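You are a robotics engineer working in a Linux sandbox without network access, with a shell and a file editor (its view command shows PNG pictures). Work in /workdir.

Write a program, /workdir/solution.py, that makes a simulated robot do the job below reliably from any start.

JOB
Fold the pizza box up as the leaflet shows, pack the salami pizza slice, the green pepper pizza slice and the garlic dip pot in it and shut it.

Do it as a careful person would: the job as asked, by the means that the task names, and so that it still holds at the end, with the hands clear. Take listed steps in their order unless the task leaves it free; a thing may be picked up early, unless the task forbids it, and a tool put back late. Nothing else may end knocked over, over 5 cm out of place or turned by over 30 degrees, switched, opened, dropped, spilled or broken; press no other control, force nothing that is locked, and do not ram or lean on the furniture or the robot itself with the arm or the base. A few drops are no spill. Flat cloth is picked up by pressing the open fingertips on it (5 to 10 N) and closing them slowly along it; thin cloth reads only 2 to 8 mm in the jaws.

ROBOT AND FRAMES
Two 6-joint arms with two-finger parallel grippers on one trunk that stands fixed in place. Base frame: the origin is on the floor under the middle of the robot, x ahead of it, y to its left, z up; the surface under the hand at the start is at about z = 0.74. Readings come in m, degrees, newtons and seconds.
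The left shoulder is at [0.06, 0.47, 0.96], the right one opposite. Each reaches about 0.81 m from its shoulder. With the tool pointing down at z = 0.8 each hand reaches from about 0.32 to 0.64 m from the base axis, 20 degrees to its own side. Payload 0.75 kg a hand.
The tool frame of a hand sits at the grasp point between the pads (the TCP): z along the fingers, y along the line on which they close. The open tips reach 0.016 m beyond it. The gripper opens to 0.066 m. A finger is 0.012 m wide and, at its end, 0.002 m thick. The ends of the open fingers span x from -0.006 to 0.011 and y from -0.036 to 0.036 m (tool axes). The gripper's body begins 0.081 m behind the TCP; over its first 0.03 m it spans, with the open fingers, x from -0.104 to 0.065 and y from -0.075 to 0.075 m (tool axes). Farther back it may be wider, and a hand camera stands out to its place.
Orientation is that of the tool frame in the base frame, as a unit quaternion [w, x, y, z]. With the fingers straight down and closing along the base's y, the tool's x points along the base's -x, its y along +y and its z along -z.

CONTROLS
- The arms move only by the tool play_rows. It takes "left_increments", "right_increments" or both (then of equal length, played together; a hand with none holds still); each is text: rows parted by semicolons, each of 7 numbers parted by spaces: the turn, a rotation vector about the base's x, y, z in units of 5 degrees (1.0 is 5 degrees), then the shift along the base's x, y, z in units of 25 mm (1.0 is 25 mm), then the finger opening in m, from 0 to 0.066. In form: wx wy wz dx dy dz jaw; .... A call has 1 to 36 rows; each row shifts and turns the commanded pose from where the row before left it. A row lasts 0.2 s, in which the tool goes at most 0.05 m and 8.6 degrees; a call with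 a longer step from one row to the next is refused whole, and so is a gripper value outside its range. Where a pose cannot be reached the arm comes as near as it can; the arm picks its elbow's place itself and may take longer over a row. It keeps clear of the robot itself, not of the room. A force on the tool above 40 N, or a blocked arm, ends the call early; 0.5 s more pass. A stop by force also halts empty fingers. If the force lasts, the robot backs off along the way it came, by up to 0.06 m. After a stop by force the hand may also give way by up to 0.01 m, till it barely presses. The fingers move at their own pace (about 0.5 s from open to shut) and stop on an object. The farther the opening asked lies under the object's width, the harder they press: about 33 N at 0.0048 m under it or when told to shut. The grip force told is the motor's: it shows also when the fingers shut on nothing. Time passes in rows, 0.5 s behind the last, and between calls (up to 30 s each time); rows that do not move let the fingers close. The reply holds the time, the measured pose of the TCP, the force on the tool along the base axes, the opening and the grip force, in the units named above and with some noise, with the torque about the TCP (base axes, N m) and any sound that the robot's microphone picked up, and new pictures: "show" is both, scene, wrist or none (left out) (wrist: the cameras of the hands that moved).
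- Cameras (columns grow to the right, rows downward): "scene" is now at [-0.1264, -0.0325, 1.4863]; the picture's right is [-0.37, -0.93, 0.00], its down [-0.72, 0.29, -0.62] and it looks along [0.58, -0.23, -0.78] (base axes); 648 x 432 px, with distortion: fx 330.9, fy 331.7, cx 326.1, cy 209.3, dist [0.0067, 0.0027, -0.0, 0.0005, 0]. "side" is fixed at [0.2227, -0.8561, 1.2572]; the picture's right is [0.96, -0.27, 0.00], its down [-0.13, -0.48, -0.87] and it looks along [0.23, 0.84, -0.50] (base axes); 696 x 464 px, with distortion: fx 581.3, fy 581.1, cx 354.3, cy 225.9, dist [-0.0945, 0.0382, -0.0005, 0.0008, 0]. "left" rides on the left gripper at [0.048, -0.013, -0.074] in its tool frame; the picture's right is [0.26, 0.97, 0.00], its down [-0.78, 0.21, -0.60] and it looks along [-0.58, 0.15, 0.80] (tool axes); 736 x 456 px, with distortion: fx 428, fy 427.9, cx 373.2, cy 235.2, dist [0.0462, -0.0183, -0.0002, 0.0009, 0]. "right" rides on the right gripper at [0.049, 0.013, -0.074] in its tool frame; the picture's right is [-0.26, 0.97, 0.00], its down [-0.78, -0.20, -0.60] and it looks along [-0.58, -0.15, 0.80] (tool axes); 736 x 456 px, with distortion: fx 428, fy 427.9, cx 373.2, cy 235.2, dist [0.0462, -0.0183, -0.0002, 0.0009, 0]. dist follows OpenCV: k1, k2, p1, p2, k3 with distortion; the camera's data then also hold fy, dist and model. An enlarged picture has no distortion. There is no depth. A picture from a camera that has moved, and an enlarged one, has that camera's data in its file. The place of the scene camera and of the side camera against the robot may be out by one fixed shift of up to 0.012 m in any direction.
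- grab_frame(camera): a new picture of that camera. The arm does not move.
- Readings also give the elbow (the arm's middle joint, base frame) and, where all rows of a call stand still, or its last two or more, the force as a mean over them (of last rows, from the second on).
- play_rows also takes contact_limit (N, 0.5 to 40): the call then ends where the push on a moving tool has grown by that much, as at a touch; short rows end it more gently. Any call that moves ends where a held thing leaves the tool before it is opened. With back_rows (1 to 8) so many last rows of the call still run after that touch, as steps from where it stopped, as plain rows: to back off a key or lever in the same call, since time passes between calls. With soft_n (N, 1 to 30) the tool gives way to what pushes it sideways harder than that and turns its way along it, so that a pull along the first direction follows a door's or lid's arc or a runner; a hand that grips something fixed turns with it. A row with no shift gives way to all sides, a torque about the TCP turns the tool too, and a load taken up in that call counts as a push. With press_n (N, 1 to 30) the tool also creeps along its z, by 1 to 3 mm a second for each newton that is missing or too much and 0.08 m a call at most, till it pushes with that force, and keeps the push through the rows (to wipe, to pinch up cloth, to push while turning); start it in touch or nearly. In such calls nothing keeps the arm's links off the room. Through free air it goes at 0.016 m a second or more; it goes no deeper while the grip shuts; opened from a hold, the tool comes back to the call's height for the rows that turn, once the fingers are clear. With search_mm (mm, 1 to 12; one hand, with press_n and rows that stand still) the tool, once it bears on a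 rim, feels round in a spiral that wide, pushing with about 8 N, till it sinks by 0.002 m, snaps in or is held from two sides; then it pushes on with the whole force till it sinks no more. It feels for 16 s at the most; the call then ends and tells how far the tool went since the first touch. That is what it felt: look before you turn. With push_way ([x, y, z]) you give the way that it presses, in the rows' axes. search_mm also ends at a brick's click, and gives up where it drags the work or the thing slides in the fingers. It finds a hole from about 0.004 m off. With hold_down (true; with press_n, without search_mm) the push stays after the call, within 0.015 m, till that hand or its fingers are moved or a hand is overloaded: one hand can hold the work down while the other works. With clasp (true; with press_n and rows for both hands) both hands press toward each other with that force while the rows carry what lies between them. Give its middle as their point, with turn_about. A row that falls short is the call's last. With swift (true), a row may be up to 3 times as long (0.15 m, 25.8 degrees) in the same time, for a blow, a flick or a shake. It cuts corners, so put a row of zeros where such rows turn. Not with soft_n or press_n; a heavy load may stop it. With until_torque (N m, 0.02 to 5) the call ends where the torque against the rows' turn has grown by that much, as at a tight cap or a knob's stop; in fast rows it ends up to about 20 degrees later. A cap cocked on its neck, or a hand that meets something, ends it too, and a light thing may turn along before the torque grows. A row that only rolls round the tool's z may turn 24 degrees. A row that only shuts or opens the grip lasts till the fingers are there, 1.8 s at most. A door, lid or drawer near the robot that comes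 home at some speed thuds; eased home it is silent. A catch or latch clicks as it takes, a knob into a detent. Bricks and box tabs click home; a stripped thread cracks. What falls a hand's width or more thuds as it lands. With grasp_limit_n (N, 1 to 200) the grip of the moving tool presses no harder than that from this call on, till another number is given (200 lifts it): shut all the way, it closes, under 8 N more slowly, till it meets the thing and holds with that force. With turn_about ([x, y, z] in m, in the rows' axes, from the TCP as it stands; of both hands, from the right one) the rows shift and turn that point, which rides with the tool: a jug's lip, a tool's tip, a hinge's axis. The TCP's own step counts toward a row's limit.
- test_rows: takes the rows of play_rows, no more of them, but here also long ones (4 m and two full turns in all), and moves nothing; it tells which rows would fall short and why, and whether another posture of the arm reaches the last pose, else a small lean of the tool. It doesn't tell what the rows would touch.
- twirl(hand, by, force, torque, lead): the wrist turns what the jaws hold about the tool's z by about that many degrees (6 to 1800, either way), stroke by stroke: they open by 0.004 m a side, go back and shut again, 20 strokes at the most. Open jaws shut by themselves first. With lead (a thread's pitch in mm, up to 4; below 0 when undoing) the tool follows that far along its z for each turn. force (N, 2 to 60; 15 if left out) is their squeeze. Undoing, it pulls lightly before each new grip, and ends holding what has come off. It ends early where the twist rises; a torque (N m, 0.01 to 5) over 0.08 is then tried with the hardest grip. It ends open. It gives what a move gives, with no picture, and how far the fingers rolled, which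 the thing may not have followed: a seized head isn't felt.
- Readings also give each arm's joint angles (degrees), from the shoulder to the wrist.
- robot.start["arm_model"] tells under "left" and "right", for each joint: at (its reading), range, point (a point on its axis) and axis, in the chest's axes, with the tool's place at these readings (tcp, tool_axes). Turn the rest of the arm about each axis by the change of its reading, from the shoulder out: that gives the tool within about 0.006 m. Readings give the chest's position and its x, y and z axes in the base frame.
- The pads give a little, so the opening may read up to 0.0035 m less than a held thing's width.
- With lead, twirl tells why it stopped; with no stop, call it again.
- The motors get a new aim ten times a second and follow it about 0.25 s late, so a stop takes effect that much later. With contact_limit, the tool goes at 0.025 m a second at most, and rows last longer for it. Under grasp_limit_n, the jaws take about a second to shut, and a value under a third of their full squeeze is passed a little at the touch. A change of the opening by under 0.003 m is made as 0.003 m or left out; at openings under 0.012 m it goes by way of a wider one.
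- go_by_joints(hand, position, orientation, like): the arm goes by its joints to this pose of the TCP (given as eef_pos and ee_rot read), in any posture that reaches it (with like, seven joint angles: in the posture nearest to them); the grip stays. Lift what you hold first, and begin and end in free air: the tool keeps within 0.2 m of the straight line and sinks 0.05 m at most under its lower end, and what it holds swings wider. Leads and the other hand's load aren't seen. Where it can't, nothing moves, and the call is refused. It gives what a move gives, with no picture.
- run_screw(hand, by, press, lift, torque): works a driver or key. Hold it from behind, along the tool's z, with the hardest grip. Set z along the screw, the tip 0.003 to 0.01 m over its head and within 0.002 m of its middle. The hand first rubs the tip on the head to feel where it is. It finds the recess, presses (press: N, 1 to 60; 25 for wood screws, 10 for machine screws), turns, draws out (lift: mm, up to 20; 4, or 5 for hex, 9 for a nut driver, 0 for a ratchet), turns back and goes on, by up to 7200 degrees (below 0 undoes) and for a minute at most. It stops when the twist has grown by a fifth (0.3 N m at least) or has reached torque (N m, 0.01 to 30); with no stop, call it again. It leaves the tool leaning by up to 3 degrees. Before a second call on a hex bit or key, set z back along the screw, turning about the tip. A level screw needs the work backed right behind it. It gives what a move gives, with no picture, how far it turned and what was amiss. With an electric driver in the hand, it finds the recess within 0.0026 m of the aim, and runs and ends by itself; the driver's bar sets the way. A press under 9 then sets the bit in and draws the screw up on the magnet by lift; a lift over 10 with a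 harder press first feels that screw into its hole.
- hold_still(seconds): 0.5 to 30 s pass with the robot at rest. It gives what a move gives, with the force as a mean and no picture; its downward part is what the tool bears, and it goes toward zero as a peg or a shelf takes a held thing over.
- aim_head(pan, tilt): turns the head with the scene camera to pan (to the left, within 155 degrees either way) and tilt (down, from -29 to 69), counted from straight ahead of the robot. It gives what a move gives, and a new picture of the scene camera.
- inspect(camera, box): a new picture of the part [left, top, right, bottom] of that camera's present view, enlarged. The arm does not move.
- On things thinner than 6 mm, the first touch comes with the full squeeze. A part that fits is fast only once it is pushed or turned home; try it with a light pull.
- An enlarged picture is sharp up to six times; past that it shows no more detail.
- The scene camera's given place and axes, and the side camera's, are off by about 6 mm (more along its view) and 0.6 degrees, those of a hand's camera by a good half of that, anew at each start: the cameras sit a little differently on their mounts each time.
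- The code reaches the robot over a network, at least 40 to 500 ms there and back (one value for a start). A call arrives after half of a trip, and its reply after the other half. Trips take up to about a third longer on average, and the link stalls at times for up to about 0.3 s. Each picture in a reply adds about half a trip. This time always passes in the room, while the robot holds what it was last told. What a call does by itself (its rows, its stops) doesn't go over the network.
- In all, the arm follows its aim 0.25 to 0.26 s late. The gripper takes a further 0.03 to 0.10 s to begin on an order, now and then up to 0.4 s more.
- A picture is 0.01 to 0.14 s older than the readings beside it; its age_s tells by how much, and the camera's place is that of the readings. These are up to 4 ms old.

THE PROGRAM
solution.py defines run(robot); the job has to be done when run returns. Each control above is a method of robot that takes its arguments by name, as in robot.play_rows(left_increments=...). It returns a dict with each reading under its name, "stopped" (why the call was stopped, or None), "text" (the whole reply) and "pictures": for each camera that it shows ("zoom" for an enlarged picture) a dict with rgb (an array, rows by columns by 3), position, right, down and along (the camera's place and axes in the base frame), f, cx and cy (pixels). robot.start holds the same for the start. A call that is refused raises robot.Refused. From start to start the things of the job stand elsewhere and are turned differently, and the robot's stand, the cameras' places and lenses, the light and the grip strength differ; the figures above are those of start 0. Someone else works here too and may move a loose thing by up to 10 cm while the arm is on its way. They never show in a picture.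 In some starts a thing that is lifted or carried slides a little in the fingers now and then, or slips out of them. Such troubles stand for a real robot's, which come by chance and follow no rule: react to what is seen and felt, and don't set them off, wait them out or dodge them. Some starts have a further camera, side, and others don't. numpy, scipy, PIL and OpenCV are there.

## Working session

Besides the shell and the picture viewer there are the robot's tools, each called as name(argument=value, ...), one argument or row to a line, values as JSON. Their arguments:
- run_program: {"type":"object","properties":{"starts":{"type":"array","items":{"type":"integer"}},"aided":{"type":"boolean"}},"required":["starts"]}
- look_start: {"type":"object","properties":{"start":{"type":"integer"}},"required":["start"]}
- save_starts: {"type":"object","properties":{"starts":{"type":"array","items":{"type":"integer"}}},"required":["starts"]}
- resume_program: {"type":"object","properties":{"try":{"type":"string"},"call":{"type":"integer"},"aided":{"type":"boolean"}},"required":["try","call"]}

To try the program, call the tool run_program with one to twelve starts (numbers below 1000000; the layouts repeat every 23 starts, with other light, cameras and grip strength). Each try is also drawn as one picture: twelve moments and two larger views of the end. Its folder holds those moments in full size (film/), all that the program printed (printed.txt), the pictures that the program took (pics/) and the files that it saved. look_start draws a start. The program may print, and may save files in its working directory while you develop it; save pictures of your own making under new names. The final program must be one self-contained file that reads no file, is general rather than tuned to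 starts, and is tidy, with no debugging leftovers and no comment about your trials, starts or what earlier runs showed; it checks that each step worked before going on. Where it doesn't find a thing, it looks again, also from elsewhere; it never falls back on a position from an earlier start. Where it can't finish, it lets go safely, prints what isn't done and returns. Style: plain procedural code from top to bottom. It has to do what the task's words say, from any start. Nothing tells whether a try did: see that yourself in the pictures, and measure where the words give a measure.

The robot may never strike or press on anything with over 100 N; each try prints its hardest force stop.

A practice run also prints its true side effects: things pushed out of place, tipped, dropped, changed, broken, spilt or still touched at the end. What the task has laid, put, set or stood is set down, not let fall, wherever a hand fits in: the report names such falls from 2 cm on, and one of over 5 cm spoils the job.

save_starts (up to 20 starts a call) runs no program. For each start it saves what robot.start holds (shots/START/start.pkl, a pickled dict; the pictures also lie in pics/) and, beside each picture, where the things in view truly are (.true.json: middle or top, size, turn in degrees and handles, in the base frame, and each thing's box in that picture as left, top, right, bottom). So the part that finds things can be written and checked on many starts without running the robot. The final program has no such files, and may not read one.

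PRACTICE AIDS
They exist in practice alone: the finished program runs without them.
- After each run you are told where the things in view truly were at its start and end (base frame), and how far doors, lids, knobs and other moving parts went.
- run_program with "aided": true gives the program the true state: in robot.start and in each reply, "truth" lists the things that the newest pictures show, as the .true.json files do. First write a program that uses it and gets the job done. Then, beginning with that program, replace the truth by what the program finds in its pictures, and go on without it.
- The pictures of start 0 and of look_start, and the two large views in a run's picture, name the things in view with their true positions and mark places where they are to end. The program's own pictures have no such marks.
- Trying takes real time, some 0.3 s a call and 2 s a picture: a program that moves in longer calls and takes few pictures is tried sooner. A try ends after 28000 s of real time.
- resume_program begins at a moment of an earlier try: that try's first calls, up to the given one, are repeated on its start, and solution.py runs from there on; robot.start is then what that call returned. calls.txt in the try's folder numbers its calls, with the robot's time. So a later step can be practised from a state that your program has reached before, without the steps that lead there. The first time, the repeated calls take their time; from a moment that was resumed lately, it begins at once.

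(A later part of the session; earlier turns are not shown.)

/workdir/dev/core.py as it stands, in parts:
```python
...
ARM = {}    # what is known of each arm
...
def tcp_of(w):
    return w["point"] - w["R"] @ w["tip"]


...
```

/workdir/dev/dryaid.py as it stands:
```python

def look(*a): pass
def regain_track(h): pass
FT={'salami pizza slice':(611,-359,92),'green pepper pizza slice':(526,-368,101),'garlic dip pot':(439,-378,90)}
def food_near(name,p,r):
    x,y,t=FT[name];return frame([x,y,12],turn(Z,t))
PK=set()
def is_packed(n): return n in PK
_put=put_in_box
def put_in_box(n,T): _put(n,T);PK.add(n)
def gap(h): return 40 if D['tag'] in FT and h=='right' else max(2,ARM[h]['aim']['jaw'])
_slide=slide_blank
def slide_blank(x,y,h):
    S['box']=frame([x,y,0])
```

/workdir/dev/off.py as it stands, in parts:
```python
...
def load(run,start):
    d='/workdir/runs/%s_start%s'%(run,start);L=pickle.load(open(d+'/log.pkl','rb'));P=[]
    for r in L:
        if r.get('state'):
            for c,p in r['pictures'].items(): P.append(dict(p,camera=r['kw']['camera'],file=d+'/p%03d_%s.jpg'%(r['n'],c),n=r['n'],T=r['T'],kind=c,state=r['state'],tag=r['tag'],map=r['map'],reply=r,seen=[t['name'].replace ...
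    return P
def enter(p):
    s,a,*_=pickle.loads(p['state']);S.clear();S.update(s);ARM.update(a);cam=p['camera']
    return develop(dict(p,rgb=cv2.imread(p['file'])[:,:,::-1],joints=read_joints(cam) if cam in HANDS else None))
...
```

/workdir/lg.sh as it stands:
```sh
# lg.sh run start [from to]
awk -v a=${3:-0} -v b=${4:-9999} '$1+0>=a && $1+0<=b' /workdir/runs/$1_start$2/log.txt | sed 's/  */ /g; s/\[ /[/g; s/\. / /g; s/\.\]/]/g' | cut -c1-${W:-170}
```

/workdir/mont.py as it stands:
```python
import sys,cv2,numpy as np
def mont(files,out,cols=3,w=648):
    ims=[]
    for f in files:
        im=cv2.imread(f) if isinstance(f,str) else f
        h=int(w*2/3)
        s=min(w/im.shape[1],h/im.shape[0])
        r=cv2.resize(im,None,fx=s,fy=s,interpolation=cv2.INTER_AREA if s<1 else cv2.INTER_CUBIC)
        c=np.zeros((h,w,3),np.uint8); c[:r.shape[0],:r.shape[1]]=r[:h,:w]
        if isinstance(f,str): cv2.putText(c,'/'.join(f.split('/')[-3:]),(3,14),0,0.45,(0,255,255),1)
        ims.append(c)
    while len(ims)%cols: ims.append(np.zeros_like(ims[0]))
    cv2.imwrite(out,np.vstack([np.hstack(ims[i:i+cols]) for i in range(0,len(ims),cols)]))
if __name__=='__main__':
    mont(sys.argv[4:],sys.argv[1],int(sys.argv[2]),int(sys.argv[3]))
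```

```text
truly, parts that move: pizza box back wall turns from 90 (shut) to 0 (open) degrees: -0 at the start, -0.5 to 90.5 on the way, 88.5 at the end; pizza box right back ear turns from 90 (shut) to 0 (open) degrees: 0 at the start, -64.4 to 164.7 on the way, 89.5 at the end; pizza box left back ear turns from 90 (shut) to 0 (open) degrees: 0 at the start, -63.1 to 159.1 on the way, 89.5 at the end; pizza box right side turns from 90 (shut) to 0 (open) degrees: 0 at the start, 0 to 158.2 on the way, 90.1 at the end; pizza box left side turns from 90 (shut) to 0 (open) degrees: 0 at the start, 0 to 157.3 on the way, 89.4 at the end; pizza box lid turns from 90 (shut) to 0 (open) degrees: 0 at the start, 0 to 92.6 on the way, 92.6 at the end; pizza box right lid wing turns from 90 (shut) to 0 (open) degrees: 0 at the start, 0 to 166.5 on the way, 90.7 at the end; pizza box left lid wing turns from 90 (shut) to 0 (open) degrees: 0 at the start, 0 to 169.5 on the way, 96.1 at the end

start 25: the program ran to its end; ended at 1328 s after 642 calls; force stops 2, the hardest at 40 N; side effects: none; picture: runs/042_start25/film.png
truly, at the start (base frame, m): pizza box middle [0.414, 0.11, 0.741], turned 144.0 degrees; salami pizza slice middle [0.515, -0.425, 0.762], turned 85.0 degrees; pizza box inside top [0.413, 0.109, 0.743], turned 144.0 degrees; green pepper pizza slice middle [0.43, -0.425, 0.762], turned 94.0 degrees; garlic dip pot middle [0.342, -0.424, 0.763], turned -90.0 degrees; pizza box lid middle [0.274, -0.081, 0.741], turned to -0.0 degrees (shut 90.0, open 0.0); pizza box back wall middle [0.342, 0.012, 0.741], turned to -0.0 degrees (shut 90.0, open 0.0); pizza box right lid wing middle [0.186, -0.021, 0.741], turned to 0.0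 degrees (shut 90.0, open 0.0); pizza box right back ear middle [0.249, 0.081, 0.741], turned to 0.0 degrees (shut 90.0, open 0.0); pizza box left lid wing middle [0.357, -0.147, 0.741], turned to 0.0 degrees (shut 90.0, open 0.0); pizza box left back ear middle [0.436, -0.056, 0.741], turned to 0.0 degrees (shut 90.0, open 0.0); pizza box lid flap middle [0.208, -0.171, 0.741], turned to 0.0 degrees (shut 90.0, open 0.0); pizza board middle [0.43, -0.425, 0.746], turned -90.0 degrees; pizza box right side middle [0.32, 0.179, 0.741], turned to 0.0 degrees (shut 90.0, open 0.0); pizza box left side middle [0.508, 0.041, 0.741], turned to 0.0 degrees (shut 90.0, open 0.0); pizza box front wall middle [0.486, 0.208, 0.741], turned to -0.0 degrees (shut 90.0, open 0.0)
truly, at the end (base frame, m): pizza box middle [0.363, 0.103, 0.741], turned 172.0 degrees; salami pizza slice middle [0.408, 0.088, 0.753], turned 69.0 degrees; pizza box inside top [0.363, 0.102, 0.743], turned 172.0 degrees; green pepper pizza slice middle [0.318, 0.097, 0.753], turned 96.0 degrees; garlic dip pot middle [0.369, 0.146, 0.754], turned -96.0 degrees; pizza board middle [0.43, -0.425, 0.746], turned -90.0 degrees; pizza box wall top middle [0.376, 0.196, 0.79], turned to 90.8 degrees (shut 90.0, open 0.0); pizza box right front ear middle [0.314, 0.204, 0.766], turned to 89.6 degrees (shut 90.0, open 0.0); pizza box front wall middle [0.376, 0.199, 0.766], turned to 89.4 degrees (shut 90.0, open 0.0); pizza box inner wall middle [0.375, 0.192, 0.766], turned to 88.4 degrees (shut 90.0, open 0.0); pizza box lid flap middle [0.374, 0.188, 0.766], turned to 86.0 degrees (shut 90.0, open 0.0); pizza box left front ear middle [0.437, 0.188, 0.766], turned to 89.6 degrees (shut 90.0, open 0.0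); pizza box right side middle [0.272, 0.116, 0.766], turned to 89.9 degrees (shut 90.0, open 0.0); pizza box right lid wing middle [0.277, 0.111, 0.769], turned to 90.8 degrees (shut 90.0, open 0.0); pizza box lid middle [0.362, 0.097, 0.788], turned to 93.7 degrees (shut 90.0, open 0.0); pizza box left lid wing middle [0.448, 0.088, 0.769], turned to 92.9 degrees (shut 90.0, open 0.0)
truly, parts that move: pizza box lid turns from 90 (shut) to 0 (open) degrees: -0 at the start, -3.4 to 93.7 on the way, 93.7 at the end; pizza box back wall turns from 90 (shut) to 0 (open) degrees: -0 at the start, -0.4 to 90.5 on the way, 87.6 at the end; pizza box right lid wing turns from 90 (shut) to 0 (open) degrees: 0 at the start, 0 to 164.5 on the way, 90.8 at the end; pizza box right back ear turns from 90 (shut) to 0 (open) degrees: 0 at the start, -63.6 to 167.9 on the way, 89.4 at the end; pizza box left lid wing turns from 90 (shut) to 0 (open) degrees: 0 at the start, 0 to 168.9 on the way, 92.9 at the end; pizza box left back ear turns from 90 (shut) to 0 (open) degrees: 0 at the start, -61.7 to 163.4 on the way, 89.4 at the end; pizza box lid flap turns from 90 (shut) to 0 (open) degrees: 0 at the start, 0 to 138 on the way, 86 at the end; pizza box right side turns from 90 (shut) to 0 (open) degrees: 0 at the start, 0 to 158.3 on the way, 89.9 at the end

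start 34: the program ran to its end; ended at 1183 s after 580 calls; force stops 1, the hardest at 40 N; side effects: none; picture: runs/042_start34/film.png
truly, at the start (base frame, m): pizza box middle [0.424, 0.088, 0.741], turned 155.0 degrees; salami pizza slice middle [0.53, -0.399, 0.762], turned 94.0 degrees; pizza box inside top [0.424, 0.086, 0.743], turned 155.0 degrees; green pepper pizza slice middle [0.446, -0.412, 0.762], turned 103.0 degrees; garlic dip pot middle [0.359, -0.425, 0.763], turned -81.0 degrees; pizza box right back ear middle [0.269, 0.026, 0.741], turned to 0.0 degrees (shut 90.0, open 0.0); pizza box back wall middle [0.374, -0.022, 0.741], turned to -0.0 degrees (shut 90.0, open 0.0); pizza box right lid wing middle [0.228, -0.087, 0.741], turned to 0.0 degrees (shut 90.0, open 0.0); pizza box lid middle [0.326, -0.128, 0.741], turned to 0.0 degrees (shut 90.0, open 0.0); pizza board middle [0.446, -0.412, 0.746], turned -81.0 degrees; pizza box right side middle [0.319, 0.136, 0.741], turned to 0.0 degrees (shut 90.0, open 0.0); pizza box left back ear middle [0.48, -0.07, 0.741], turned to 0.0 degrees (shut 90.0, open 0.0); pizza box left lid wing middle [0.421, -0.175, 0.741], turned to 0.0 degrees (shut 90.0, open 0.0); pizza box lid flap middle [0.279, -0.229, 0.741], turned to 0.0 degrees (shut 90.0, open 0.0); pizza box left side middle [0.53, 0.04, 0.741], turned to 0.0 degrees (shut 90.0, open 0.0); pizza box right front ear middle [0.37, 0.248, 0.741], turned to -0.0 degrees (shut 90.0, open 0.0)
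truly, at the end (base frame, m): pizza box middle [0.35, 0.103, 0.741], turned 175.0 degrees; salami pizza slice middle [0.391, 0.085, 0.753], turned 72.0 degrees; pizza box inside top [0.35, 0.101, 0.743], turned 175.0 degrees; green pepper pizza slice middle [0.304, 0.095, 0.753], turned 99.0 degrees; garlic dip pot middle [0.355, 0.145, 0.754], turned -86.0 degrees; pizza board middle [0.446, -0.412, 0.746], turned -81.0 degrees; pizza box wall top middle [0.359, 0.196, 0.791], turned to 89.7 degrees (shut 90.0, open 0.0); pizza box right front ear middle [0.297, 0.202, 0.766], turned to 89.6 degrees (shut 90.0, open 0.0); pizza box front wall middle [0.359, 0.199, 0.766], turned to 89.4 degrees (shut 90.0, open 0.0); pizza box lid flap middle [0.358, 0.188, 0.772], turned to 87.5 degrees (shut 90.0, open 0.0); pizza box inner wall middle [0.358, 0.192, 0.766], turned to 89.5 degrees (shut 90.0, open 0.0); pizza box left front ear middle [0.421, 0.19, 0.766], turned to 89.6 degrees (shut 90.0, open 0.0); pizza box right side middle [0.259, 0.111, 0.766], turned to 89.9 degrees (shut 90.0, open 0.0); pizza box right lid wing middle [0.264, 0.107, 0.772], turned to 91.1 degrees (shut 90.0, open 0.0); pizza box lid middle [0.35, 0.096, 0.791], turned to 92.0 degrees (shut 90.0, open 0.0); pizza box left lid wing middle [0.434, 0.091, 0.772], turned to 96.8 degrees (shut 90.0, open 0.0)
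truly, parts that move: pizza box right back ear turns from 90 (shut) to 0 (open) degrees: 0 at the start, -66.5 to 167.4 on the way, 89.4 at the end; pizza box back wall turns from 90 (shut) to 0 (open) degrees: -0 at the start, -0.4 to 90.5 on the way, 87.4 at the end; pizza box right lid wing turns from 90 (shut) to 0 (open) degrees: 0 at the start, 0 to 166.6 on the way, 91.1 at the end; pizza box lid turns from 90 (shut) to 0 (open) degrees: 0 at the start, -0.1 to 92 on the way, 92 at the end; pizza box right side turns from 90 (shut) to 0 (open) degrees: 0 at the start, 0 to 158.9 on the way, 89.9 at the end; pizza box left back ear turns from 90 (shut) to 0 (open) degrees: 0 at the start, -54.9 to 158.3 on the way, 89.4 at the end; pizza box left lid wing turns from 90 (shut) to 0 (open) degrees: 0 at the start, 0 to 167.2 on the way, 96.8 at the end; pizza box lid flap turns from 90 (shut) to 0 (open) degrees: 0 at the start, 0 to 138.4 on the way, 87.5 at the end

start 37: the program ran to its end; ended at 1227 s after 562 calls; force stops 0; side effects: none; picture: runs/042_start37/film.png
truly, at the start (base frame, m): pizza box middle [0.439, 0.129, 0.741], turned 154.0 degrees; salami pizza slice middle [0.602, -0.383, 0.762], turned 82.0 degrees; pizza box inside top [0.439, 0.127, 0.743], turned 154.0 degrees; green pepper pizza slice middle [0.517, -0.379, 0.762], turned 91.0 degrees; garlic dip pot middle [0.429, -0.375, 0.763], turned -93.0 degrees; pizza board middle [0.517, -0.379, 0.746], turned -93.0 degrees; pizza box left lid wing middle [0.432, -0.134, 0.741], turned to 0.0 degrees (shut 90.0, open 0.0); pizza box lid flap middle [0.289, -0.186, 0.741], turned to 0.0 degrees (shut 90.0, open 0.0); pizza box right back ear middle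 [0.283, 0.07, 0.741], turned to 0.0 degrees (shut 90.0, open 0.0); pizza box right lid wing middle [0.24, -0.042, 0.741], turned to 0.0 degrees (shut 90.0, open 0.0); pizza box back wall middle [0.387, 0.019, 0.741], turned to -0.0 degrees (shut 90.0, open 0.0); pizza box lid middle [0.337, -0.085, 0.741], turned to 0.0 degrees (shut 90.0, open 0.0); pizza box right side middle [0.335, 0.179, 0.741], turned to 0.0 degrees (shut 90.0, open 0.0); pizza box left back ear middle [0.492, -0.03, 0.741], turned to 0.0 degrees (shut 90.0, open 0.0); pizza box left side middle [0.544, 0.079, 0.741], turned to 0.0 degrees (shut 90.0, open 0.0); pizza box right front ear middle [0.388, 0.289, 0.741], turned to -0.0 degrees (shut 90.0, open 0.0)
truly, at the end (base frame, m): pizza box middle [0.345, 0.099, 0.741], turned 176.0 degrees; salami pizza slice middle [0.387, 0.085, 0.753], turned 74.0 degrees; pizza box inside top [0.345, 0.098, 0.743], turned 176.0 degrees; green pepper pizza slice middle [0.3, 0.091, 0.753], turned 101.0 degrees; garlic dip pot middle [0.35, 0.141, 0.754], turned -97.0 degrees; pizza box wall top middle [0.352, 0.193, 0.791], turned to 89.5 degrees (shut 90.0, open 0.0); pizza box right front ear middle [0.29, 0.197, 0.766], turned to 89.6 degrees (shut 90.0, open 0.0); pizza board middle [0.516, -0.379, 0.746], turned -93.0 degrees; pizza box front wall middle [0.352, 0.196, 0.766], turned to 89.4 degrees (shut 90.0, open 0.0); pizza box inner wall middle [0.351, 0.189, 0.766], turned to 89.7 degrees (shut 90.0, open 0.0); pizza box lid flap middle [0.351, 0.184, 0.767], turned to 86.3 degrees (shut 90.0, open 0.0); pizza box left front ear middle [0.414, 0.188, 0.766], turned to 89.6 degrees (shut 90.0, open 0.0); pizza box right side middle [0.254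, 0.106, 0.766], turned to 90.0 degrees (shut 90.0, open 0.0); pizza box right lid wing middle [0.258, 0.102, 0.77], turned to 91.4 degrees (shut 90.0, open 0.0); pizza box lid middle [0.344, 0.092, 0.789], turned to 93.5 degrees (shut 90.0, open 0.0); pizza box left lid wing middle [0.429, 0.089, 0.77], turned to 96.5 degrees (shut 90.0, open 0.0)
truly, parts that move: pizza box left lid wing turns from 90 (shut) to 0 (open) degrees: 0 at the start, 0 to 167.4 on the way, 96.5 at the end; pizza box lid flap turns from 90 (shut) to 0 (open) degrees: 0 at the start, 0 to 133.3 on the way, 86.3 at the end; pizza box right back ear turns from 90 (shut) to 0 (open) degrees: 0 at the start, -65.5 to 166.8 on the way, 89.4 at the end; pizza box right lid wing turns from 90 (shut) to 0 (open) degrees: 0 at the start, 0 to 165.9 on the way, 91.4 at the end; pizza box back wall turns from 90 (shut) to 0 (open) degrees: -0 at the start, -0.3 to 90.5 on the way, 87.5 at the end; pizza box lid turns from 90 (shut) to 0 (open) degrees: 0 at the start, 0 to 93.5 on the way, 93.5 at the end; pizza box right side turns from 90 (shut) to 0 (open) degrees: 0 at the start, 0 to 158.7 on the way, 90 at the end; pizza box left back ear turns from 90 (shut) to 0 (open) degrees: 0 at the start, -76.2 to 153.6 on the way, 89.4 at the end

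start 38: the program ran to its end; ended at 1187 s after 573 calls; force stops 0; side effects: none; picture: runs/042_start38/film.png
truly, at the start (base frame, m): pizza box middle [0.431, 0.124, 0.741], turned 178.0 degrees; salami pizza slice middle [0.611, -0.359, 0.762], turned 92.0 degrees; pizza box inside top [0.431, 0.122, 0.743], turned 178.0 degrees; green pepper pizza slice middle [0.526, -0.368, 0.762], turned 101.0 degrees; garlic dip pot middle [0.439, -0.378, 0.763], turned -83.0 degrees; pizza board middle [0.526, -0.368, 0.746], turned -83.0 degrees; pizza box right back ear middle [0.311, 0.007, 0.741], turned to 0.0 degrees (shut 90.0, open 0.0); pizza box back wall middle [0.427, 0.003, 0.741], turned to -0.0 degrees (shut 90.0, open 0.0); pizza box right side middle [0.315, 0.127, 0.741], turned to 0.0 degrees (shut 90.0, open 0.0); pizza box lid flap middle [0.421, -0.225, 0.741], turned to 0.0 degrees (shut 90.0, open 0.0); pizza box right lid wing middle [0.318, -0.114, 0.741], turned to 0.0 degrees (shut 90.0, open 0.0); pizza box lid middle [0.424, -0.113, 0.741], turned to 0.0 degrees (shut 90.0, open 0.0); pizza box left back ear middle [0.543, 0.0, 0.741], turned to 0.0 degrees (shut 90.0, open 0.0); pizza box right front ear middle [0.319, 0.25, 0.741], turned to -0.0 degrees (shut 90.0, open 0.0); pizza box left side middle [0.547, 0.12, 0.741], turned to 0.0 degrees (shut 90.0, open 0.0); pizza box front wall middle [0.435, 0.245, 0.741], turned to -0.0 degrees (shut 90.0, open 0.0)
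truly, at the end (base frame, m): pizza box middle [0.355, 0.105, 0.741], turned 175.0 degrees; salami pizza slice middle [0.399, 0.09, 0.753], turned 71.0 degrees; pizza box inside top [0.355, 0.104, 0.743], turned 175.0 degrees; green pepper pizza slice middle [0.312, 0.093, 0.753], turned 99.0 degrees; garlic dip pot middle [0.361, 0.145, 0.754], turned -88.0 degrees; pizza box wall top middle [0.363, 0.199, 0.79], turned to 90.7 degrees (shut 90.0, open 0.0); pizza box right front ear middle [0.301, 0.204, 0.766], turned to 89.6 degrees (shut 90.0, open 0.0); pizza box front wall middle [0.364, 0.202, 0.766], turned to 89.4 degrees (shut 90.0, open 0.0); pizza box inner wall middle [0.363, 0.195, 0.766], turned to 88.4 degrees (shut 90.0, open 0.0); pizza box lid flap middle [0.363, 0.19, 0.766], turned to 85.8 degrees (shut 90.0, open 0.0); pizza board middle [0.526, -0.368, 0.746], turned -83.0 degrees; pizza box left front ear middle [0.425, 0.193, 0.766], turned to 89.6 degrees (shut 90.0, open 0.0); pizza box right side middle [0.264, 0.114, 0.766], turned to 90.0 degrees (shut 90.0, open 0.0); pizza box right lid wing middle [0.268, 0.109, 0.769], turned to 91.4 degrees (shut 90.0, open 0.0); pizza box lid middle [0.354, 0.098, 0.788], turned to 93.9 degrees (shut 90.0, open 0.0); pizza box left lid wing middle [0.441, 0.094, 0.769], turned to 91.8 degrees (shut 90.0, open 0.0)
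truly, parts that move: pizza box right back ear turns from 90 (shut) to 0 (open) degrees: 0 at the start, -67.1 to 162.8 on the way, 89.4 at the end; pizza box back wall turns from 90 (shut) to 0 (open) degrees: -0 at the start, -0.3 to 90.5 on the way, 87.5 at the end; pizza box right side turns from 90 (shut) to 0 (open) degrees: 0 at the start, 0 to 158.7 on the way, 90 at the end; pizza box lid flap turns from 90 (shut) to 0 (open) degrees: 0 at the start, 0 to 135.7 on the way, 85.8 at the end; pizza box right lid wing turns from 90 (shut) to 0 (open) degrees: 0 at the start, 0 to 167.2 on the way, 91.4 at the end; pizza box lid turns from 90 (shut) to 0 (open) degrees: 0 at the start, 0 to 93.9 on the way, 93.9 at the end; pizza box left back ear turns from 90 (shut) to 0 (open) degrees: 0 at the start, -61.4 to 161.6 on the way, 89.4 at the end; pizza box right front ear turns from 90 (shut) to 0 (open) degrees: -0 at the start, -71 to 157.6 on the way, 89.6 at the end
```

```bash
cd /workdir; python3 anom.py 042 9 | cut -c1-200 | grep -v "^   cal"; W=140 sh lg.sh 042 40 | awk '/MARK pack_food/{p=1} p' | head -70
```

```text
== 042_start24 share [(0.8, '540'), (0.8, '68')] err [] {'edge': 6, 'there': 5, 'push': 16, 'under': 2, 'food': 15, 'grip': 8, 'taken': 1, 'pinch': 1} foodmin 0.01
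== 042_start25 share [(0.7, '622'), (0.75, '620')] err [] {'edge': 6, 'there': 6, 'push': 16, 'under': 2, 'food': 15, 'grip': 9, 'taken': 1, 'pinch': 1} foodmin 0.01
   224 STOP stopped in row 2 (left hand): the force on the tool passed its limit a
   224 MISHAP stopped in row 2 (left hand): the force on the tool passed its limit at 40 N (the readings are from
   363 >> right hand out of reach, approached as far as the arm can: row 14 (row 14: the arm is stretched; short 
   363 MISHAP a pose was out of reach
   385 STOP stopped in row 5 (left hand): the force on the tool passed its limit a
   385 MISHAP stopped in row 5 (left hand): the force on the tool passed its limit at 40 N (the readings are from
== 042_start34 share [(0.77, '560'), (0.78, '67')] err [] {'edge': 7, 'there': 5, 'push': 16, 'under': 2, 'food': 15, 'grip': 8, 'taken': 1, 'pinch': 1} foodmin 0.01
   398 STOP stopped in row 11 (left hand): the force on the tool passed its limit 
   398 MISHAP stopped in row 11 (left hand): the force on the tool passed its limit at 40 N (the readings are fro
== 042_start37 share [(0.76, '544'), (0.88, '154')] err [] {'edge': 6, 'there': 5, 'push': 16, 'under': 2, 'food': 15, 'grip': 8, 'taken': 1, 'pinch': 1} foodmin 0.0
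== 042_start38 share [(0.85, '65'), (0.86, '271')] err [] {'edge': 6, 'there': 5, 'push': 16, 'under': 2, 'food': 15, 'grip': 8, 'taken': 1, 'pinch': 1} foodmin 0.0
== 042_start39 share [(0.89, '259'), (0.89, '531')] err [] {'edge': 6, 'there': 5, 'push': 16, 'under': 2, 'food': 15, 'grip': 8, 'taken': 1, 'pinch': 1} foodmin 0.01
== 042_start40 share [(0.83, '208'), (0.88, '210')] err [] {'edge': 6, 'there': 10, 'push': 16, 'under': 1, 'food': 19, 'grip': 14, 'taken': 0, 'pinch': 0} foodmin 0.01
   468 STOP stopped in row 12 (right hand): the held thing left the tool; the comm
   468 MISHAP stopped in row 12 (right hand): the held thing left the tool; the commanded pose is now the measure
   511 STOP stopped in row 6 (right hand): the held thing left the tool; the comma
   511 MISHAP stopped in row 6 (right hand): the held thing left the tool; the commanded pose is now the measured
   533 STOP stopped in row 23 (right hand): the held thing left the tool; the comm
   533 MISHAP stopped in row 23 (right hand): the held thing left the tool; the commanded pose is now the measure
   603 TROUBLE the green pepper pizza slice was not found
== 042_start42 share [(0.75, '561'), (0.9, '550')] err [] {'edge': 6, 'there': 5, 'push': 16, 'under': 2, 'food': 15, 'grip': 8, 'taken': 1, 'pinch': 1} foodmin 0.01
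== 042_start43 share [(0.77, '574'), (0.85, '291')] err [] {'edge': 6, 'there': 6, 'push': 16, 'under': 2, 'food': 15, 'grip': 9, 'taken': 1, 'pinch': 1} foodmin 0.01
== 042_start45 share [(0.76, '537'), (0.97, '526')] err [] {'edge': 6, 'there': 5, 'push': 16, 'under': 2, 'food': 15, 'grip': 8, 'taken': 1, 'pinch': 1} foodmin 0.01
442 MARK pack_food
443 food salami 0.01 [295.5 178.1 -85 ] 3.0
445 look [386.4 154.7 11.6] 1.00
448 grip l [91.2 39.5 28.6] F [1 -1 4] gap 2.3
452 there l [91.5 39.5 28.5] F [9 -6 -5] gap 2.3
456 look [349.5 91.2 -5.6] 1.00
457 food salami 0.64 [563 -382 96] 12.0
463 food salami 0.69 [563 -382 96] 12.0
466 grip r [-9.7 0.9 9.3] F [-1 3 2] gap 37.4
468 STOP stopped in row 12 (right hand): the held thing left the tool; the comm
468 MISHAP stopped in row 12 (right hand): the held thing left the tool; the commanded pose is now the measured one
476 look [349.4 91.3 -5.6] 1.00
477 food salami 0.01 [261.1 51.5 92 ] 3.0
478 food salami 0.64 [519 -305 98] 12.0
483 food salami 0.67 [519 -305 98] 12.0
488 grip r [-10.8 -0.1 10.8] F [1 -7 0] gap 36.8
492 over r [-10.9 0.7 25.6] F [-4 1 -1] gap 36.5
496 off r [-10.6 -0.8 102 ] F [1 0 -5] gap 48.4
499 look [349.5 91.2 -5.6] 1.00
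500 food salami 0.73 [393.8 71.7 62 ] 3.0
501 food green 0.14 [392.7 62.6 -101 ] 3.0
502 food green 0.63 [479 -399 105] 12.0
506 food green 0.64 [479 -399 105] 12.0
509 grip r [-10.6 0.6 10.5] F [-3 -6 0] gap 36.8
511 STOP stopped in row 6 (right hand): the held thing left the tool; the comma
511 MISHAP stopped in row 6 (right hand): the held thing left the tool; the commanded pose is now the measured one
519 look [349.5 91.3 -5.6] 1.00
520 food salami 0.72 [393.8 71.7 62 ] 3.0
521 food green 0.14 [392.7 63.6 -101 ] 3.0
522 food green 0.62 [481 -410 105] 12.0
526 food green 0.64 [481 -410 105] 12.0
531 grip r [-10.3 2.3 9.8] F [-1 -4 0] gap 37.1
533 STOP stopped in row 23 (right hand): the held thing left the tool; the comm
533 MISHAP stopped in row 23 (right hand): the held thing left the tool; the commanded pose is now the measured one
541 look [332.9 97.3 -14.7] 1.00
542 food salami 0.72 [374.5 71.7 53 ] 3.0
543 food green 0.14 [372.5 62.6 -109 ] 3.0
545 look [332.8 97.5 -14.7] 1.00
548 grip l [90.2 39.5 28.6] F [6 -3 0] gap 2.3
552 there l [90.8 39.4 28.8] F [3 -3 -2] gap 2.3
556 look [347.9 94.9 -7.7] 1.00
558 look [347.9 95 -7.7] 1.00
562 grip l [90.7 39.8 29.2] F [2 0 0] gap 2.3
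563 there l [90.9 39.1 29.4] F [5 -2 -1] gap 2.3
567 look [347.5 94 -7.5] 1.00
569 look [347.4 94 -7.5] 1.00
573 grip l [91.9 38.8 29.1] F [10 -6 0] gap 2.3
574 there l [90.6 39.2 29.1] F [5 -3 0] gap 2.3
578 look [348 94.8 -7.5] 1.00
580 look [347.9 94.8 -7.5] 1.00
583 grip l [91.9 40.2 29 ] F [7 -3 -1] gap 2.3
584 there l [91.6 40.3 28.9] F [3 -1 0] gap 2.3
588 look [348.9 94 -7.2] 1.00
589 food green 0.02 [414 -350 -177] 12.0
590 food green 0.34 [419 -126 93] 12.0
591 food green 0.13 [391.7 64.7 -104 ] 3.0
603 TROUBLE the green pepper pizza slice was not found
603 END {}
```

```bash
cd /workdir; ls runs/042_start40 | grep -v "^p[0-9]" | head -20; python3 mont.py m.png 3 500 runs/042_start40/p{463,478,522,541,588,590}_zoom.jpg; python3 - <<'E'
import pickle
L=pickle.load(open('/workdir/runs/042_start40/log.pkl','rb'))
for r in L:
    if r['n'] in list(range(465,472))+list(range(487,493))+list(range(508,513))+list(range(530,537)):
        print(r['n'],r['name'],round(r['time'],1),[round(v*1000) for v in r['right_eef_pos']],r['right_finger_gap'],r['right_gripper_force'],len(r['kw'].get('right_increments','').split(';')),r['kw'].get('grasp_limit_n',''),[l for l in r['text'].split('\n') if 'heard' in l or 'stopped' in l])
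E
```

```text
calls.txt
film
film.png
log.pkl
log.txt
mark_calibrate.pkl
mark_fold_ears.pkl
mark_fold_front.pkl
mark_fold_lid_edges.pkl
mark_fold_sides.pkl
mark_pack_food.pkl
pics
printed.txt
solution.py
465 play_rows 979.3 [572, -392, 775] 0.0661 0.0 3  []
466 play_rows 983.1 [570, -391, 774] 0.0374 2.2 8 4 []
467 play_rows 984.5 [567, -391, 785] 0.0374 2.6 4  []
468 play_rows 988.5 [509, -239, 832] 0.0116 0.0 29  ['stopped in row 12 (right hand): the held thing left the tool; the commanded pose is now the measured one']
469 play_rows 989.9 [516, -236, 838] 0.0215 0.0 4 200 []
470 play_rows 992.2 [516, -255, 893] 0.0215 0.1 8  []
471 play_rows 993.0 [516, -255, 893] 0.0215 0.0 1  []
487 play_rows 1017.1 [527, -314, 774] 0.0658 0.1 3  []
488 play_rows 1021.2 [527, -315, 775] 0.0368 3.4 8 4 []
489 play_rows 1022.6 [525, -315, 786] 0.0368 2.9 4  []
490 play_rows 1028.3 [386, 71, 835] 0.0365 2.2 25  []
491 play_rows 1030.1 [385, 71, 781] 0.0365 2.3 6  []
492 play_rows 1031.3 [386, 70, 784] 0.0365 2.5 3  []
508 play_rows 1058.3 [490, -410, 774] 0.0661 0.0 3  []
509 play_rows 1062.3 [489, -410, 774] 0.0368 2.7 8 4 []
510 play_rows 1064.2 [489, -409, 788] 0.0374 1.9 4  []
511 play_rows 1067.2 [470, -358, 833] 0.009 0.0 30  ['stopped in row 6 (right hand): the held thing left the tool; the commanded pose is now the measured one']
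512 play_rows 1068.6 [476, -357, 838] 0.0191 0.0 4 200 []
530 play_rows 1095.7 [491, -422, 772] 0.0661 0.1 3  []
531 play_rows 1099.7 [489, -421, 773] 0.0371 2.8 8 4 []
532 play_rows 1101.1 [487, -420, 784] 0.0371 2.5 4  []
533 play_rows 1107.2 [359, -64, 832] 0.0154 0.0 31  ['stopped in row 23 (right hand): the held thing left the tool; the commanded pose is now the measured one']
534 play_rows 1108.6 [362, -60, 836] 0.0249 0.0 4 200 []
535 play_rows 1110.9 [365, -78, 891] 0.0249 0.0 8  []
536 play_rows 1111.7 [365, -78, 892] 0.0249 0.0 1  []
```

View /workdir/m.png

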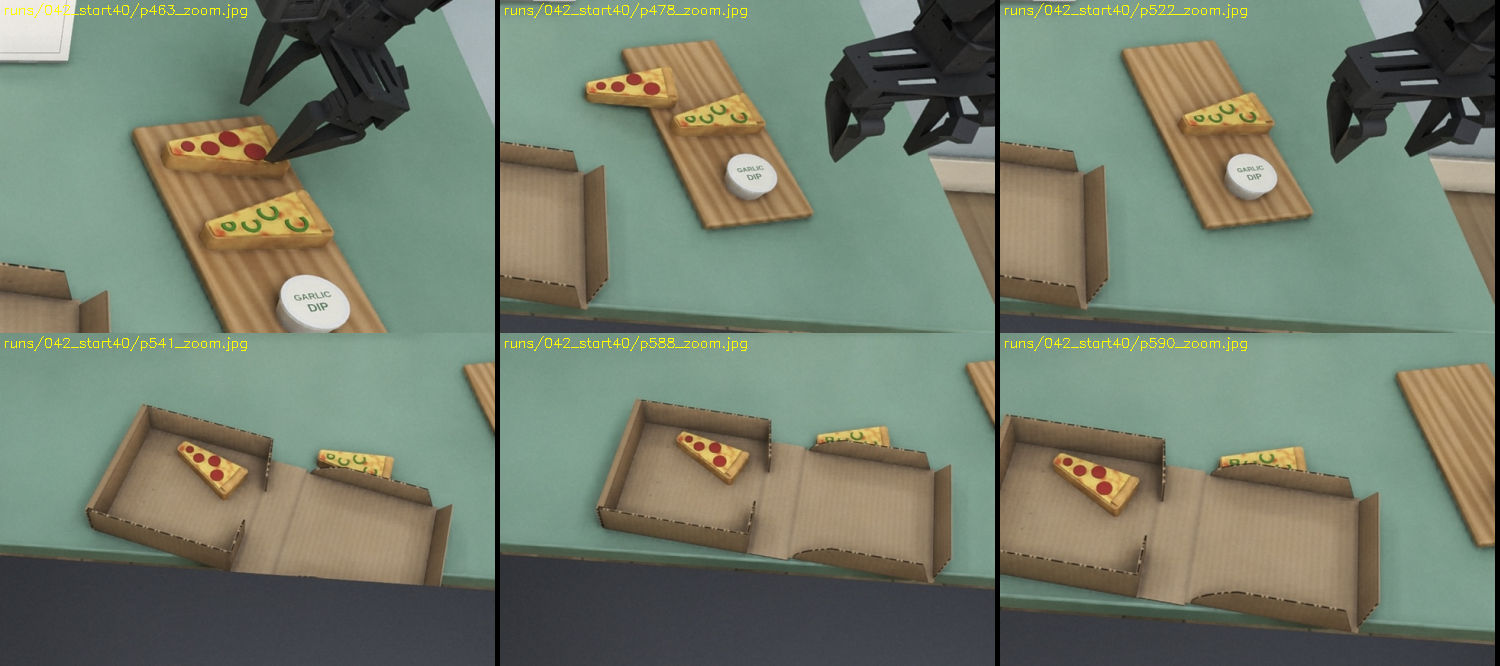

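```bash
cd /workdir; W=150 sh lg.sh 042 25 214 240; echo ...; W=250 sh lg.sh 042 25 352 412; echo; echo 34; W=150 sh lg.sh 042 34 385 412
```

```text
215 look [392 109.5 -6.2] 0.94 far side 77 far front ear 81
217 look [391.8 109.7 -6.2] 0.93
220 look [392 110 -6.2] 0.91
224 STOP stopped in row 2 (left hand): the force on the tool passed its limit a
224 MISHAP stopped in row 2 (left hand): the force on the tool passed its limit at 40 N (the readings are from after the stop); the commanded pose is 
234 look [393.4 109.7 -6.2] 0.93 near side 80 near front ear -35
236 look [393.3 109.8 -6.2] 0.92
...
352 there l [92.5 40.1 29.2] F [11 -6 0] gap 2.3
356 look [401.2 144.9 -1.6] 1.00
358 look [401.2 145.3 -1.6] 1.00
362 look [402 143.7 -1.7] 1.00
363 >> right hand out of reach, approached as far as the arm can: row 14 (row 14: the arm is stretched; short by 0.019 m and 4.0 degrees)
363 MISHAP a pose was out of reach
373 look [400.2 145.5 -1.8] 1.00 far wing 0
375 look [400.3 145.3 -1.8] 1.00
379 look [401.8 143.2 -1.9] 1.00
385 STOP stopped in row 5 (left hand): the force on the tool passed its limit a
385 MISHAP stopped in row 5 (left hand): the force on the tool passed its limit at 40 N (the readings are from after the stop); the commanded pose is now the measured one
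396 look [401.9 143 -1.9] 1.00 far wing 0
398 look [401.8 143 -1.9] 0.99
404 look [402.6 142.1 -2 ] 1.00
410 edge r [41.3 1.3 -1.3] F [25 6 2] gap 66.0
411 toe r [37.7 2.8 -2.2] F [4 -6 7] gap 66.0
412 arc 14 r [36.8 2.6 3 ] F [25 5 -7] gap 66.0

34
386 look [385.5 155.6 11.4] 1.00 near wing 90
388 look [385.5 155.8 11.5] 0.99
391 look [386.3 154.4 11.4] 1.00
397 edge r [42.6 -2.9 -1.5] F [24 -12 9] gap 66.1
398 STOP stopped in row 11 (left hand): the force on the tool passed its limit 
398 MISHAP stopped in row 11 (left hand): the force on the tool passed its limit at 40 N (the readings are from after the stop); the commanded pose is
409 look [387.2 155.4 11.4] 0.99 flap 0
411 look [387.2 155.6 11.4] 1.00
```

```bash
cd /workdir; cat > fz.py <<'E'
import pickle,sys,glob,numpy as np
np.set_printoptions(precision=0,suppress=True)
if len(sys.argv)>2:
  L=pickle.load(open('/workdir/runs/%s_start%s/log.pkl'%tuple(sys.argv[1:3]),'rb'))
  for r in L:
    if int(sys.argv[3])<=r['n']<=int(sys.argv[4]) and 'left_eef_pos' in r:
        print(r['n'],r['name'][:4],*[(h[0],np.int32(np.array(r[h+'_eef_pos'])*1000-[0,0,740]).tolist(),np.int32(r[h+'_ft_force']).tolist(),np.int32(r[h+'_joint angles'])[[0,1,3,4,5,6]].tolist()) for h in('left','right')])
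else:
  for d in sorted(glob.glob('/workdir/runs/%s_start*'%sys.argv[1])):
    L=pickle.load(open(d+'/log.pkl','rb'));o={}
    for r in L:
        for h in('left','right'):
            if h+'_ft_force' in r: k=r['tag'].replace(' pizza slice','').replace('far ','f').replace('near ','n')[:7]+'/'+h[0];o[k]=max(o.get(k,0),np.linalg.norm(r[h+'_ft_force']))
    print(d.split('start')[1],' '.join('%s %d'%kv for kv in o.items() if kv[1]>31))
E
python3 fz.py 042; python3 fz.py 041; python3 fz.py 042 25 218 225; python3 fz.py 042 25 359 364;  python3 fz.py 042 25 378 386; python3 fz.py 042 34 390 398
```

```text
24 fold_si/r 31 fside/r 31 front w/r 31 fwing/l 35 nwing/l 31 flap/l 36
25 nside/l 33 nside/r 32 nfront /l 40 fwing/l 32 flap/l 35
34 flap/l 34
37 fside/r 32 flap/l 35
38 fwing/l 32 flap/l 35
39 nside/l 32 flap/r 31
40 nside/l 34 flap/l 31
42 fside/r 33 nside/l 31 front w/r 31 fwing/l 32 fwing/r 31 nwing/l 31 flap/l 33
43 flap/l 32
45 nside/l 31 front w/r 33 nwing/l 31 flap/l 33
10 nside/l 32 front w/l 32 fwing/l 31 nwing/l 31 flap/l 31
11 front w/r 31 fwing/l 34
13 nside/r 32 fold_fr/r 32 press n/r 33 press f/r 31 fwing/l 34 flap/l 38
14 nside/l 33 nside/r 32
3 nside/l 31 nfront /l 37 front w/r 32 fwing/l 35 flap/l 34
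5 fside/r 31 nside/l 31 front w/r 32 fwing/l 33 flap/l 34
6 nside/l 33 fwing/l 31 flap/l 32
8 nside/l 31 fwing/l 32 flap/l 36 flap/r 31
218 play ('l', [306, 422, 204], [3, 0, -1], [10, -17, 131, 0, 63, 0]) ('r', [397, 60, 30], [-4, -5, 4], [51, 51, 74, 50, 27, -68])
219 play ('l', [306, 423, 204], [2, -1, 0], [10, -17, 131, 0, 63, 0]) ('r', [397, 61, 22], [-2, -3, 18], [51, 53, 73, 51, 26, -70])
221 play ('l', [291, 234, 14], [-11, 11, 22], [30, 23, 137, 79, 25, 38]) ('r', [398, 61, 22], [-2, -4, 18], [51, 53, 73, 51, 26, -70])
222 play ('l', [292, 234, 15], [-18, 13, 27], [30, 23, 136, 77, 26, 39]) ('r', [398, 61, 22], [-3, -5, 17], [51, 53, 73, 51, 26, -70])
223 play ('l', [292, 234, 15], [-19, 12, 32], [30, 23, 136, 77, 26, 39]) ('r', [398, 61, 22], [-2, -5, 18], [51, 53, 73, 51, 26, -70])
224 play ('l', [292, 233, 15], [-1, 1, 4], [30, 23, 136, 77, 26, 39]) ('r', [398, 61, 22], [0, 1, 0], [51, 53, 73, 52, 26, -70])
225 play ('l', [300, 230, 18], [-4, 2, 1], [30, 23, 135, 77, 26, 40]) ('r', [398, 61, 22], [0, 1, 0], [51, 53, 73, 52, 26, -70])
359 play ('l', [397, -60, 27], [-7, 8, 5], [50, 53, 71, 48, 31, -78]) ('r', [301, -422, 237], [1, 0, 0], [11, -20, 126, 0, 72, 5])
360 play ('l', [400, -61, 32], [-5, 6, 0], [50, 53, 70, 47, 32, -77]) ('r', [301, -422, 237], [0, 0, 0], [11, -20, 126, 0, 72, 5])
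361 play ('l', [401, -63, 24], [-2, 3, 27], [50, 54, 69, 48, 32, -78]) ('r', [301, -422, 237], [0, 0, 0], [11, -20, 126, 0, 72, 5])
363 play ('l', [401, -63, 24], [-2, 3, 27], [50, 54, 69, 48, 32, -78]) ('r', [508, -156, 164], [-1, -1, 2], [35, 63, 15, 0, 113, 116])
364 play ('l', [401, -63, 24], [-2, 5, 27], [50, 54, 69, 48, 31, -78]) ('r', [508, -156, 159], [1, 1, 0], [35, 65, 13, 0, 114, 116])
378 play ('l', [399, -64, 24], [-2, 6, 28], [50, 54, 69, 48, 31, -78]) ('r', [297, -430, 211], [4, 1, 0], [7, -17, 130, 2, 68, 1])
380 play ('l', [399, -64, 24], [-2, 5, 28], [50, 54, 69, 48, 31, -78]) ('r', [495, -152, 26], [-1, 0, 3], [35, 57, 52, 2, 77, 121])
381 play ('l', [399, -64, 24], [-3, 5, 28], [50, 54, 69, 48, 31, -78]) ('r', [497, -150, 32], [-2, -1, -3], [35, 57, 51, 2, 78, 121])
382 play ('l', [399, -64, 24], [-2, 6, 28], [50, 54, 69, 48, 31, -78]) ('r', [496, -153, 28], [12, 9, -3], [35, 57, 52, 2, 77, 121])
383 play ('l', [399, -64, 24], [-2, 6, 28], [50, 54, 69, 48, 31, -78]) ('r', [495, -154, 27], [14, 10, -4], [35, 57, 52, 2, 77, 121])
384 play ('l', [399, -64, 24], [-1, 5, 28], [50, 54, 69, 48, 31, -78]) ('r', [494, -154, 21], [-11, -7, 10], [35, 58, 53, 2, 76, 121])
385 play ('l', [402, -64, 26], [2, -4, 0], [50, 54, 69, 48, 32, -78]) ('r', [490, -152, 21], [5, 4, 0], [35, 57, 55, 3, 75, 122])
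386 play ('l', [403, -66, 28], [-2, 5, 1], [50, 54, 69, 48, 31, -79]) ('r', [491, -152, 21], [4, 3, 0], [35, 57, 55, 3, 75, 122])
390 play ('l', [425, -40, 21], [-3, 4, 26], [48, 52, 74, 47, 25, -69]) ('r', [293, -428, 212], [2, 0, -1], [8, -18, 130, 1, 69, -1])
392 play ('l', [425, -40, 21], [-4, 5, 28], [48, 52, 74, 47, 25, -69]) ('r', [447, -185, 27], [2, 1, 2], [34, 39, 90, 7, 47, 26])
393 play ('l', [425, -40, 21], [-4, 5, 28], [48, 52, 74, 47, 25, -69]) ('r', [448, -188, 27], [2, 1, -5], [34, 39, 90, 6, 47, 27])
394 play ('l', [425, -40, 21], [-3, 5, 28], [48, 52, 74, 47, 25, -69]) ('r', [451, -186, 31], [0, 0, -5], [34, 38, 89, 6, 47, 26])
395 play ('l', [425, -40, 21], [-3, 5, 28], [48, 52, 74, 47, 25, -69]) ('r', [449, -187, 30], [8, 5, -4], [34, 38, 90, 6, 47, 26])
396 play ('l', [425, -40, 21], [-2, 4, 27], [48, 52, 74, 47, 25, -69]) ('r', [447, -188, 19], [0, 0, 11], [34, 39, 90, 6, 46, 26])
397 play ('l', [425, -40, 21], [-6, 17, 28], [48, 52, 74, 47, 25, -69]) ('r', [446, -183, 20], [-6, -25, 9], [34, 40, 89, 7, 47, 27])
398 play ('l', [425, -40, 22], [0, -1, 0], [48, 52, 74, 47, 25, -69]) ('r', [452, -180, 23], [8, 3, 1], [30, 52, 66, 16, 77, 19])
```

```bash
cd /workdir/dev; python3 - <<'E'
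exec(open('off.py').read())
import re
for run,s in [('042',25),('041',3),('042',24),('042',39),('041',5),('041',13)]:
    L=pickle.load(open('/workdir/runs/%s_start%d/log.pkl'%(run,s),'rb'))
    for r in L:
        if r['tag']=='near front ear' and r['name']=='play_rows' and r['aim']['left']['point'][2]<60:
            a=r['aim']['left'];oth=tcp_of(a)+a['R']@(a['tip']*[1,-1,1]);print(s,r['n'],a['point'],oth,np.int32(r['left_ft_force']),end=' | ');k=1;break
    print()
E
python3 feas.py "[(400,146,-2),(405,150,-1),(395,140,-2),(390,140,-4)]" "
S['folds'].update({n:90 for n in PANELS if n in FRONT or 'side' in n or ' ear' in n})
hold('left',LID_SPOT,22);fold_up('far wing','right',41,(0,-285),8,166)"
```

```text
25 221 [255.2 231.1   2. ] [320.9 223.9   2. ] [-11  11  22] | 
3 231 [253.7 233.7   0.8] [319.4 227.1   0.8] [-14  11  23] | 
24 220 [253.2 236.2   0.9] [318.9 229.5   0.9] [-10   9  21] | 
39 207 [251.3 234.2   0.8] [316.9 227.4   0.8] [-9  7 16] | 
5 222 [250.4 235.4   1.8] [316.  228.2   1.8] [-6  2  8] | 
13 238 [253.8 230.8   0.8] [319.5 224.5   0.8] [-6  3 10] | 
(400, 146, -2) l lim 15(j1) elbow 70 q4 33 x 445 tab 28 | r lim 11(j1) elbow 46 q4 53 x 548 tab 43
(405, 150, -1) l lim 15(j1) elbow 70 q4 33 x 452 tab 28 | r lim 8(j1) elbow 38 q4 56 x 558 tab 43
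(395, 140, -2) l lim 15(j1) elbow 70 q4 33 x 440 tab 28 | r lim 13(j1) elbow 50 q4 53 x 543 tab 43
(390, 140, -4) l lim 16(j1) elbow 72 q4 33 x 430 tab 28 | r lim 16(j1) elbow 57 q4 49 x 527 tab 43
```

```bash
cd /workdir/dev; python3 - <<'E'
exec(open('off.py').read())
L=pickle.load(open('/workdir/runs/042_start25/log.pkl','rb'))
r=[r for r in L if r['n']==363][0];print([l for l in r['text'].split('\n') if 'reach' in l]);print(r['aim']['right']['point'])
rows=np.array([x.split() for x in r['kw']['right_increments'].split(';')],float);print(len(rows));print(np.cumsum(rows[:,3:6]*25,0)[::2]+[301,-422,237])
p=[p for p in load('042',25) if p['n']==362][0];enter(p);print(ARM['right']['bias'],ARM['right']['q'],ARM['right']['offset'],ARM['right']['sent'][0]);print(ARM['right']['model']['range'])
E
```

```text
['right hand out of reach, approached as far as the arm can: row 14 (row 14: the arm is stretched; short by 0.019 m and 4.0 degrees)']
[ 528.3 -145.2   10.5]
19
[[ 329.9 -406.2  241.6]
 [ 377.  -375.3  249.3]
 [ 419.  -338.6  248.6]
 [ 454.1 -297.1  239.8]
 [ 480.8 -252.7  223.6]
 [ 497.8 -206.9  200.7]
 [ 504.2 -161.9  172.1]
 [ 502.2 -142.   127.1]
 [ 501.3 -142.7   76.7]
 [ 500.8 -143.    51.5]]
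[ 0.1  1.   0.9 -1.   0.2  0.3] [  9.5 -17.1 130.4  -0.   66.7  -0. ] [ 1.6  0.3 -0.4 -2.3 -1.  -1.6] [ 292.8 -434.3  204.7]
[[-175.0, 175.0], [-104.0, 70.0], [0.0, 0.0], [2.0, 178.0], [-175.0, 175.0], [-105.0, 126.0], [-175.0, 175.0]]
```

```bash
cd /workdir; python3 fz.py 042 40 467 470 | cut -c1-75;  python3 fz.py 042 40 510 512 | cut -c1-75; python3 fz.py 042 40 532 534 | cut -c1-75; python3 - <<'E'
import pickle,glob
L=pickle.load(open('/workdir/runs/042_start25/log.pkl','rb'))
print([r['stopped'] for r in L if r.get('stopped')][0])
E
grep -h "STOP" runs/0[23]*/log.txt | sed 's/^[0-9]* //; s/row [0-9]*//' | sort | uniq -c | sort -rn | head
```

```text
467 play ('l', [297, 430, 210], [2, 0, 0], [8, -18, 130, 1, 67, 0]) ('r', [
468 play ('l', [297, 431, 210], [0, 0, 0], [8, -18, 130, 1, 67, 0]) ('r', [
469 play ('l', [297, 431, 210], [1, 0, 0], [8, -18, 130, 1, 67, 0]) ('r', [
470 play ('l', [297, 431, 210], [0, 1, 0], [8, -18, 130, 1, 67, 0]) ('r', [
510 play ('l', [297, 430, 210], [0, 0, 0], [8, -18, 130, 1, 67, 0]) ('r', [
511 play ('l', [297, 430, 210], [0, 0, 0], [8, -18, 130, 1, 67, 0]) ('r', [
512 play ('l', [297, 430, 210], [0, 0, 0], [8, -18, 130, 1, 67, 0]) ('r', [
532 play ('l', [297, 430, 210], [0, 0, 0], [8, -18, 130, 1, 67, 0]) ('r', [
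533 play ('l', [297, 430, 210], [0, 0, 0], [8, -18, 130, 1, 67, 0]) ('r', [
534 play ('l', [297, 430, 210], [0, 0, -1], [8, -18, 130, 1, 67, 0]) ('r', 
stopped in row 2 (left hand): the force on the tool passed its limit at 40 N (the readings are from after the stop); the commanded pose is now the measured one
      3 STOP stopped in  (left hand): the held thing left the tool; the commanded pose is now the measured one
      3 STOP stopped in  (left hand): the held thing left the tool; the comman
      2 STOP stopped in  (right hand): the force on the tool passed its limit 
      2 STOP stopped in  (left hand): the force on the tool passed its limit a
      1 STOP stopped in  (left hand): the force on the tool passed its limit at 45 N (the readings are from after the stop); the commanded pose is now the mea
      1 STOP stopped in  (left hand): the force on the tool passed its limit at 41 N (the readings are from after the stop); the commanded pose is now the mea
```

```bash
cd /workdir; for n in 455 555 587; do python3 fz.py 042 40 $n $n | cut -c1-75; done; python3 - <<'E'
import pickle,glob,numpy as np
L=pickle.load(open('/workdir/runs/042_start40/log.pkl','rb'))
for r in L:
    if r['n'] in (456,556,588): s,a,*_=pickle.loads(r['state']);print(r['n'],a['left']['sent'][0].round(1),np.array(s['reply']['left_eef_pos'])*1000-[0,0,740],a['left']['bias'].round(1))
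E
```

```text
455 play ('l', [298, 429, 211], [6, -1, 1], [8, -18, 130, 1, 67, 0]) ('r', 
555 play ('l', [299, 428, 210], [6, -1, 0], [8, -18, 130, 1, 67, 0]) ('r', 
587 play ('l', [299, 429, 209], [6, 0, 0], [8, -17, 130, 1, 67, 1]) ('r', [
456 [298.9 432.3 212.8] [298.8 429.5 211.2] [-0.1 -0.6  0.8  0.1 -0.4 -0.3]
556 [300.  433.  213.3] [299.5 428.4 210.6] [-0.4 -0.5  0.6  0.3 -0.3  0.1]
588 [297.9 432.3 211.5] [299.4 429.6 209.1] [-0.1 -0.8  1.1  0.2 -0.6  0.1]
```

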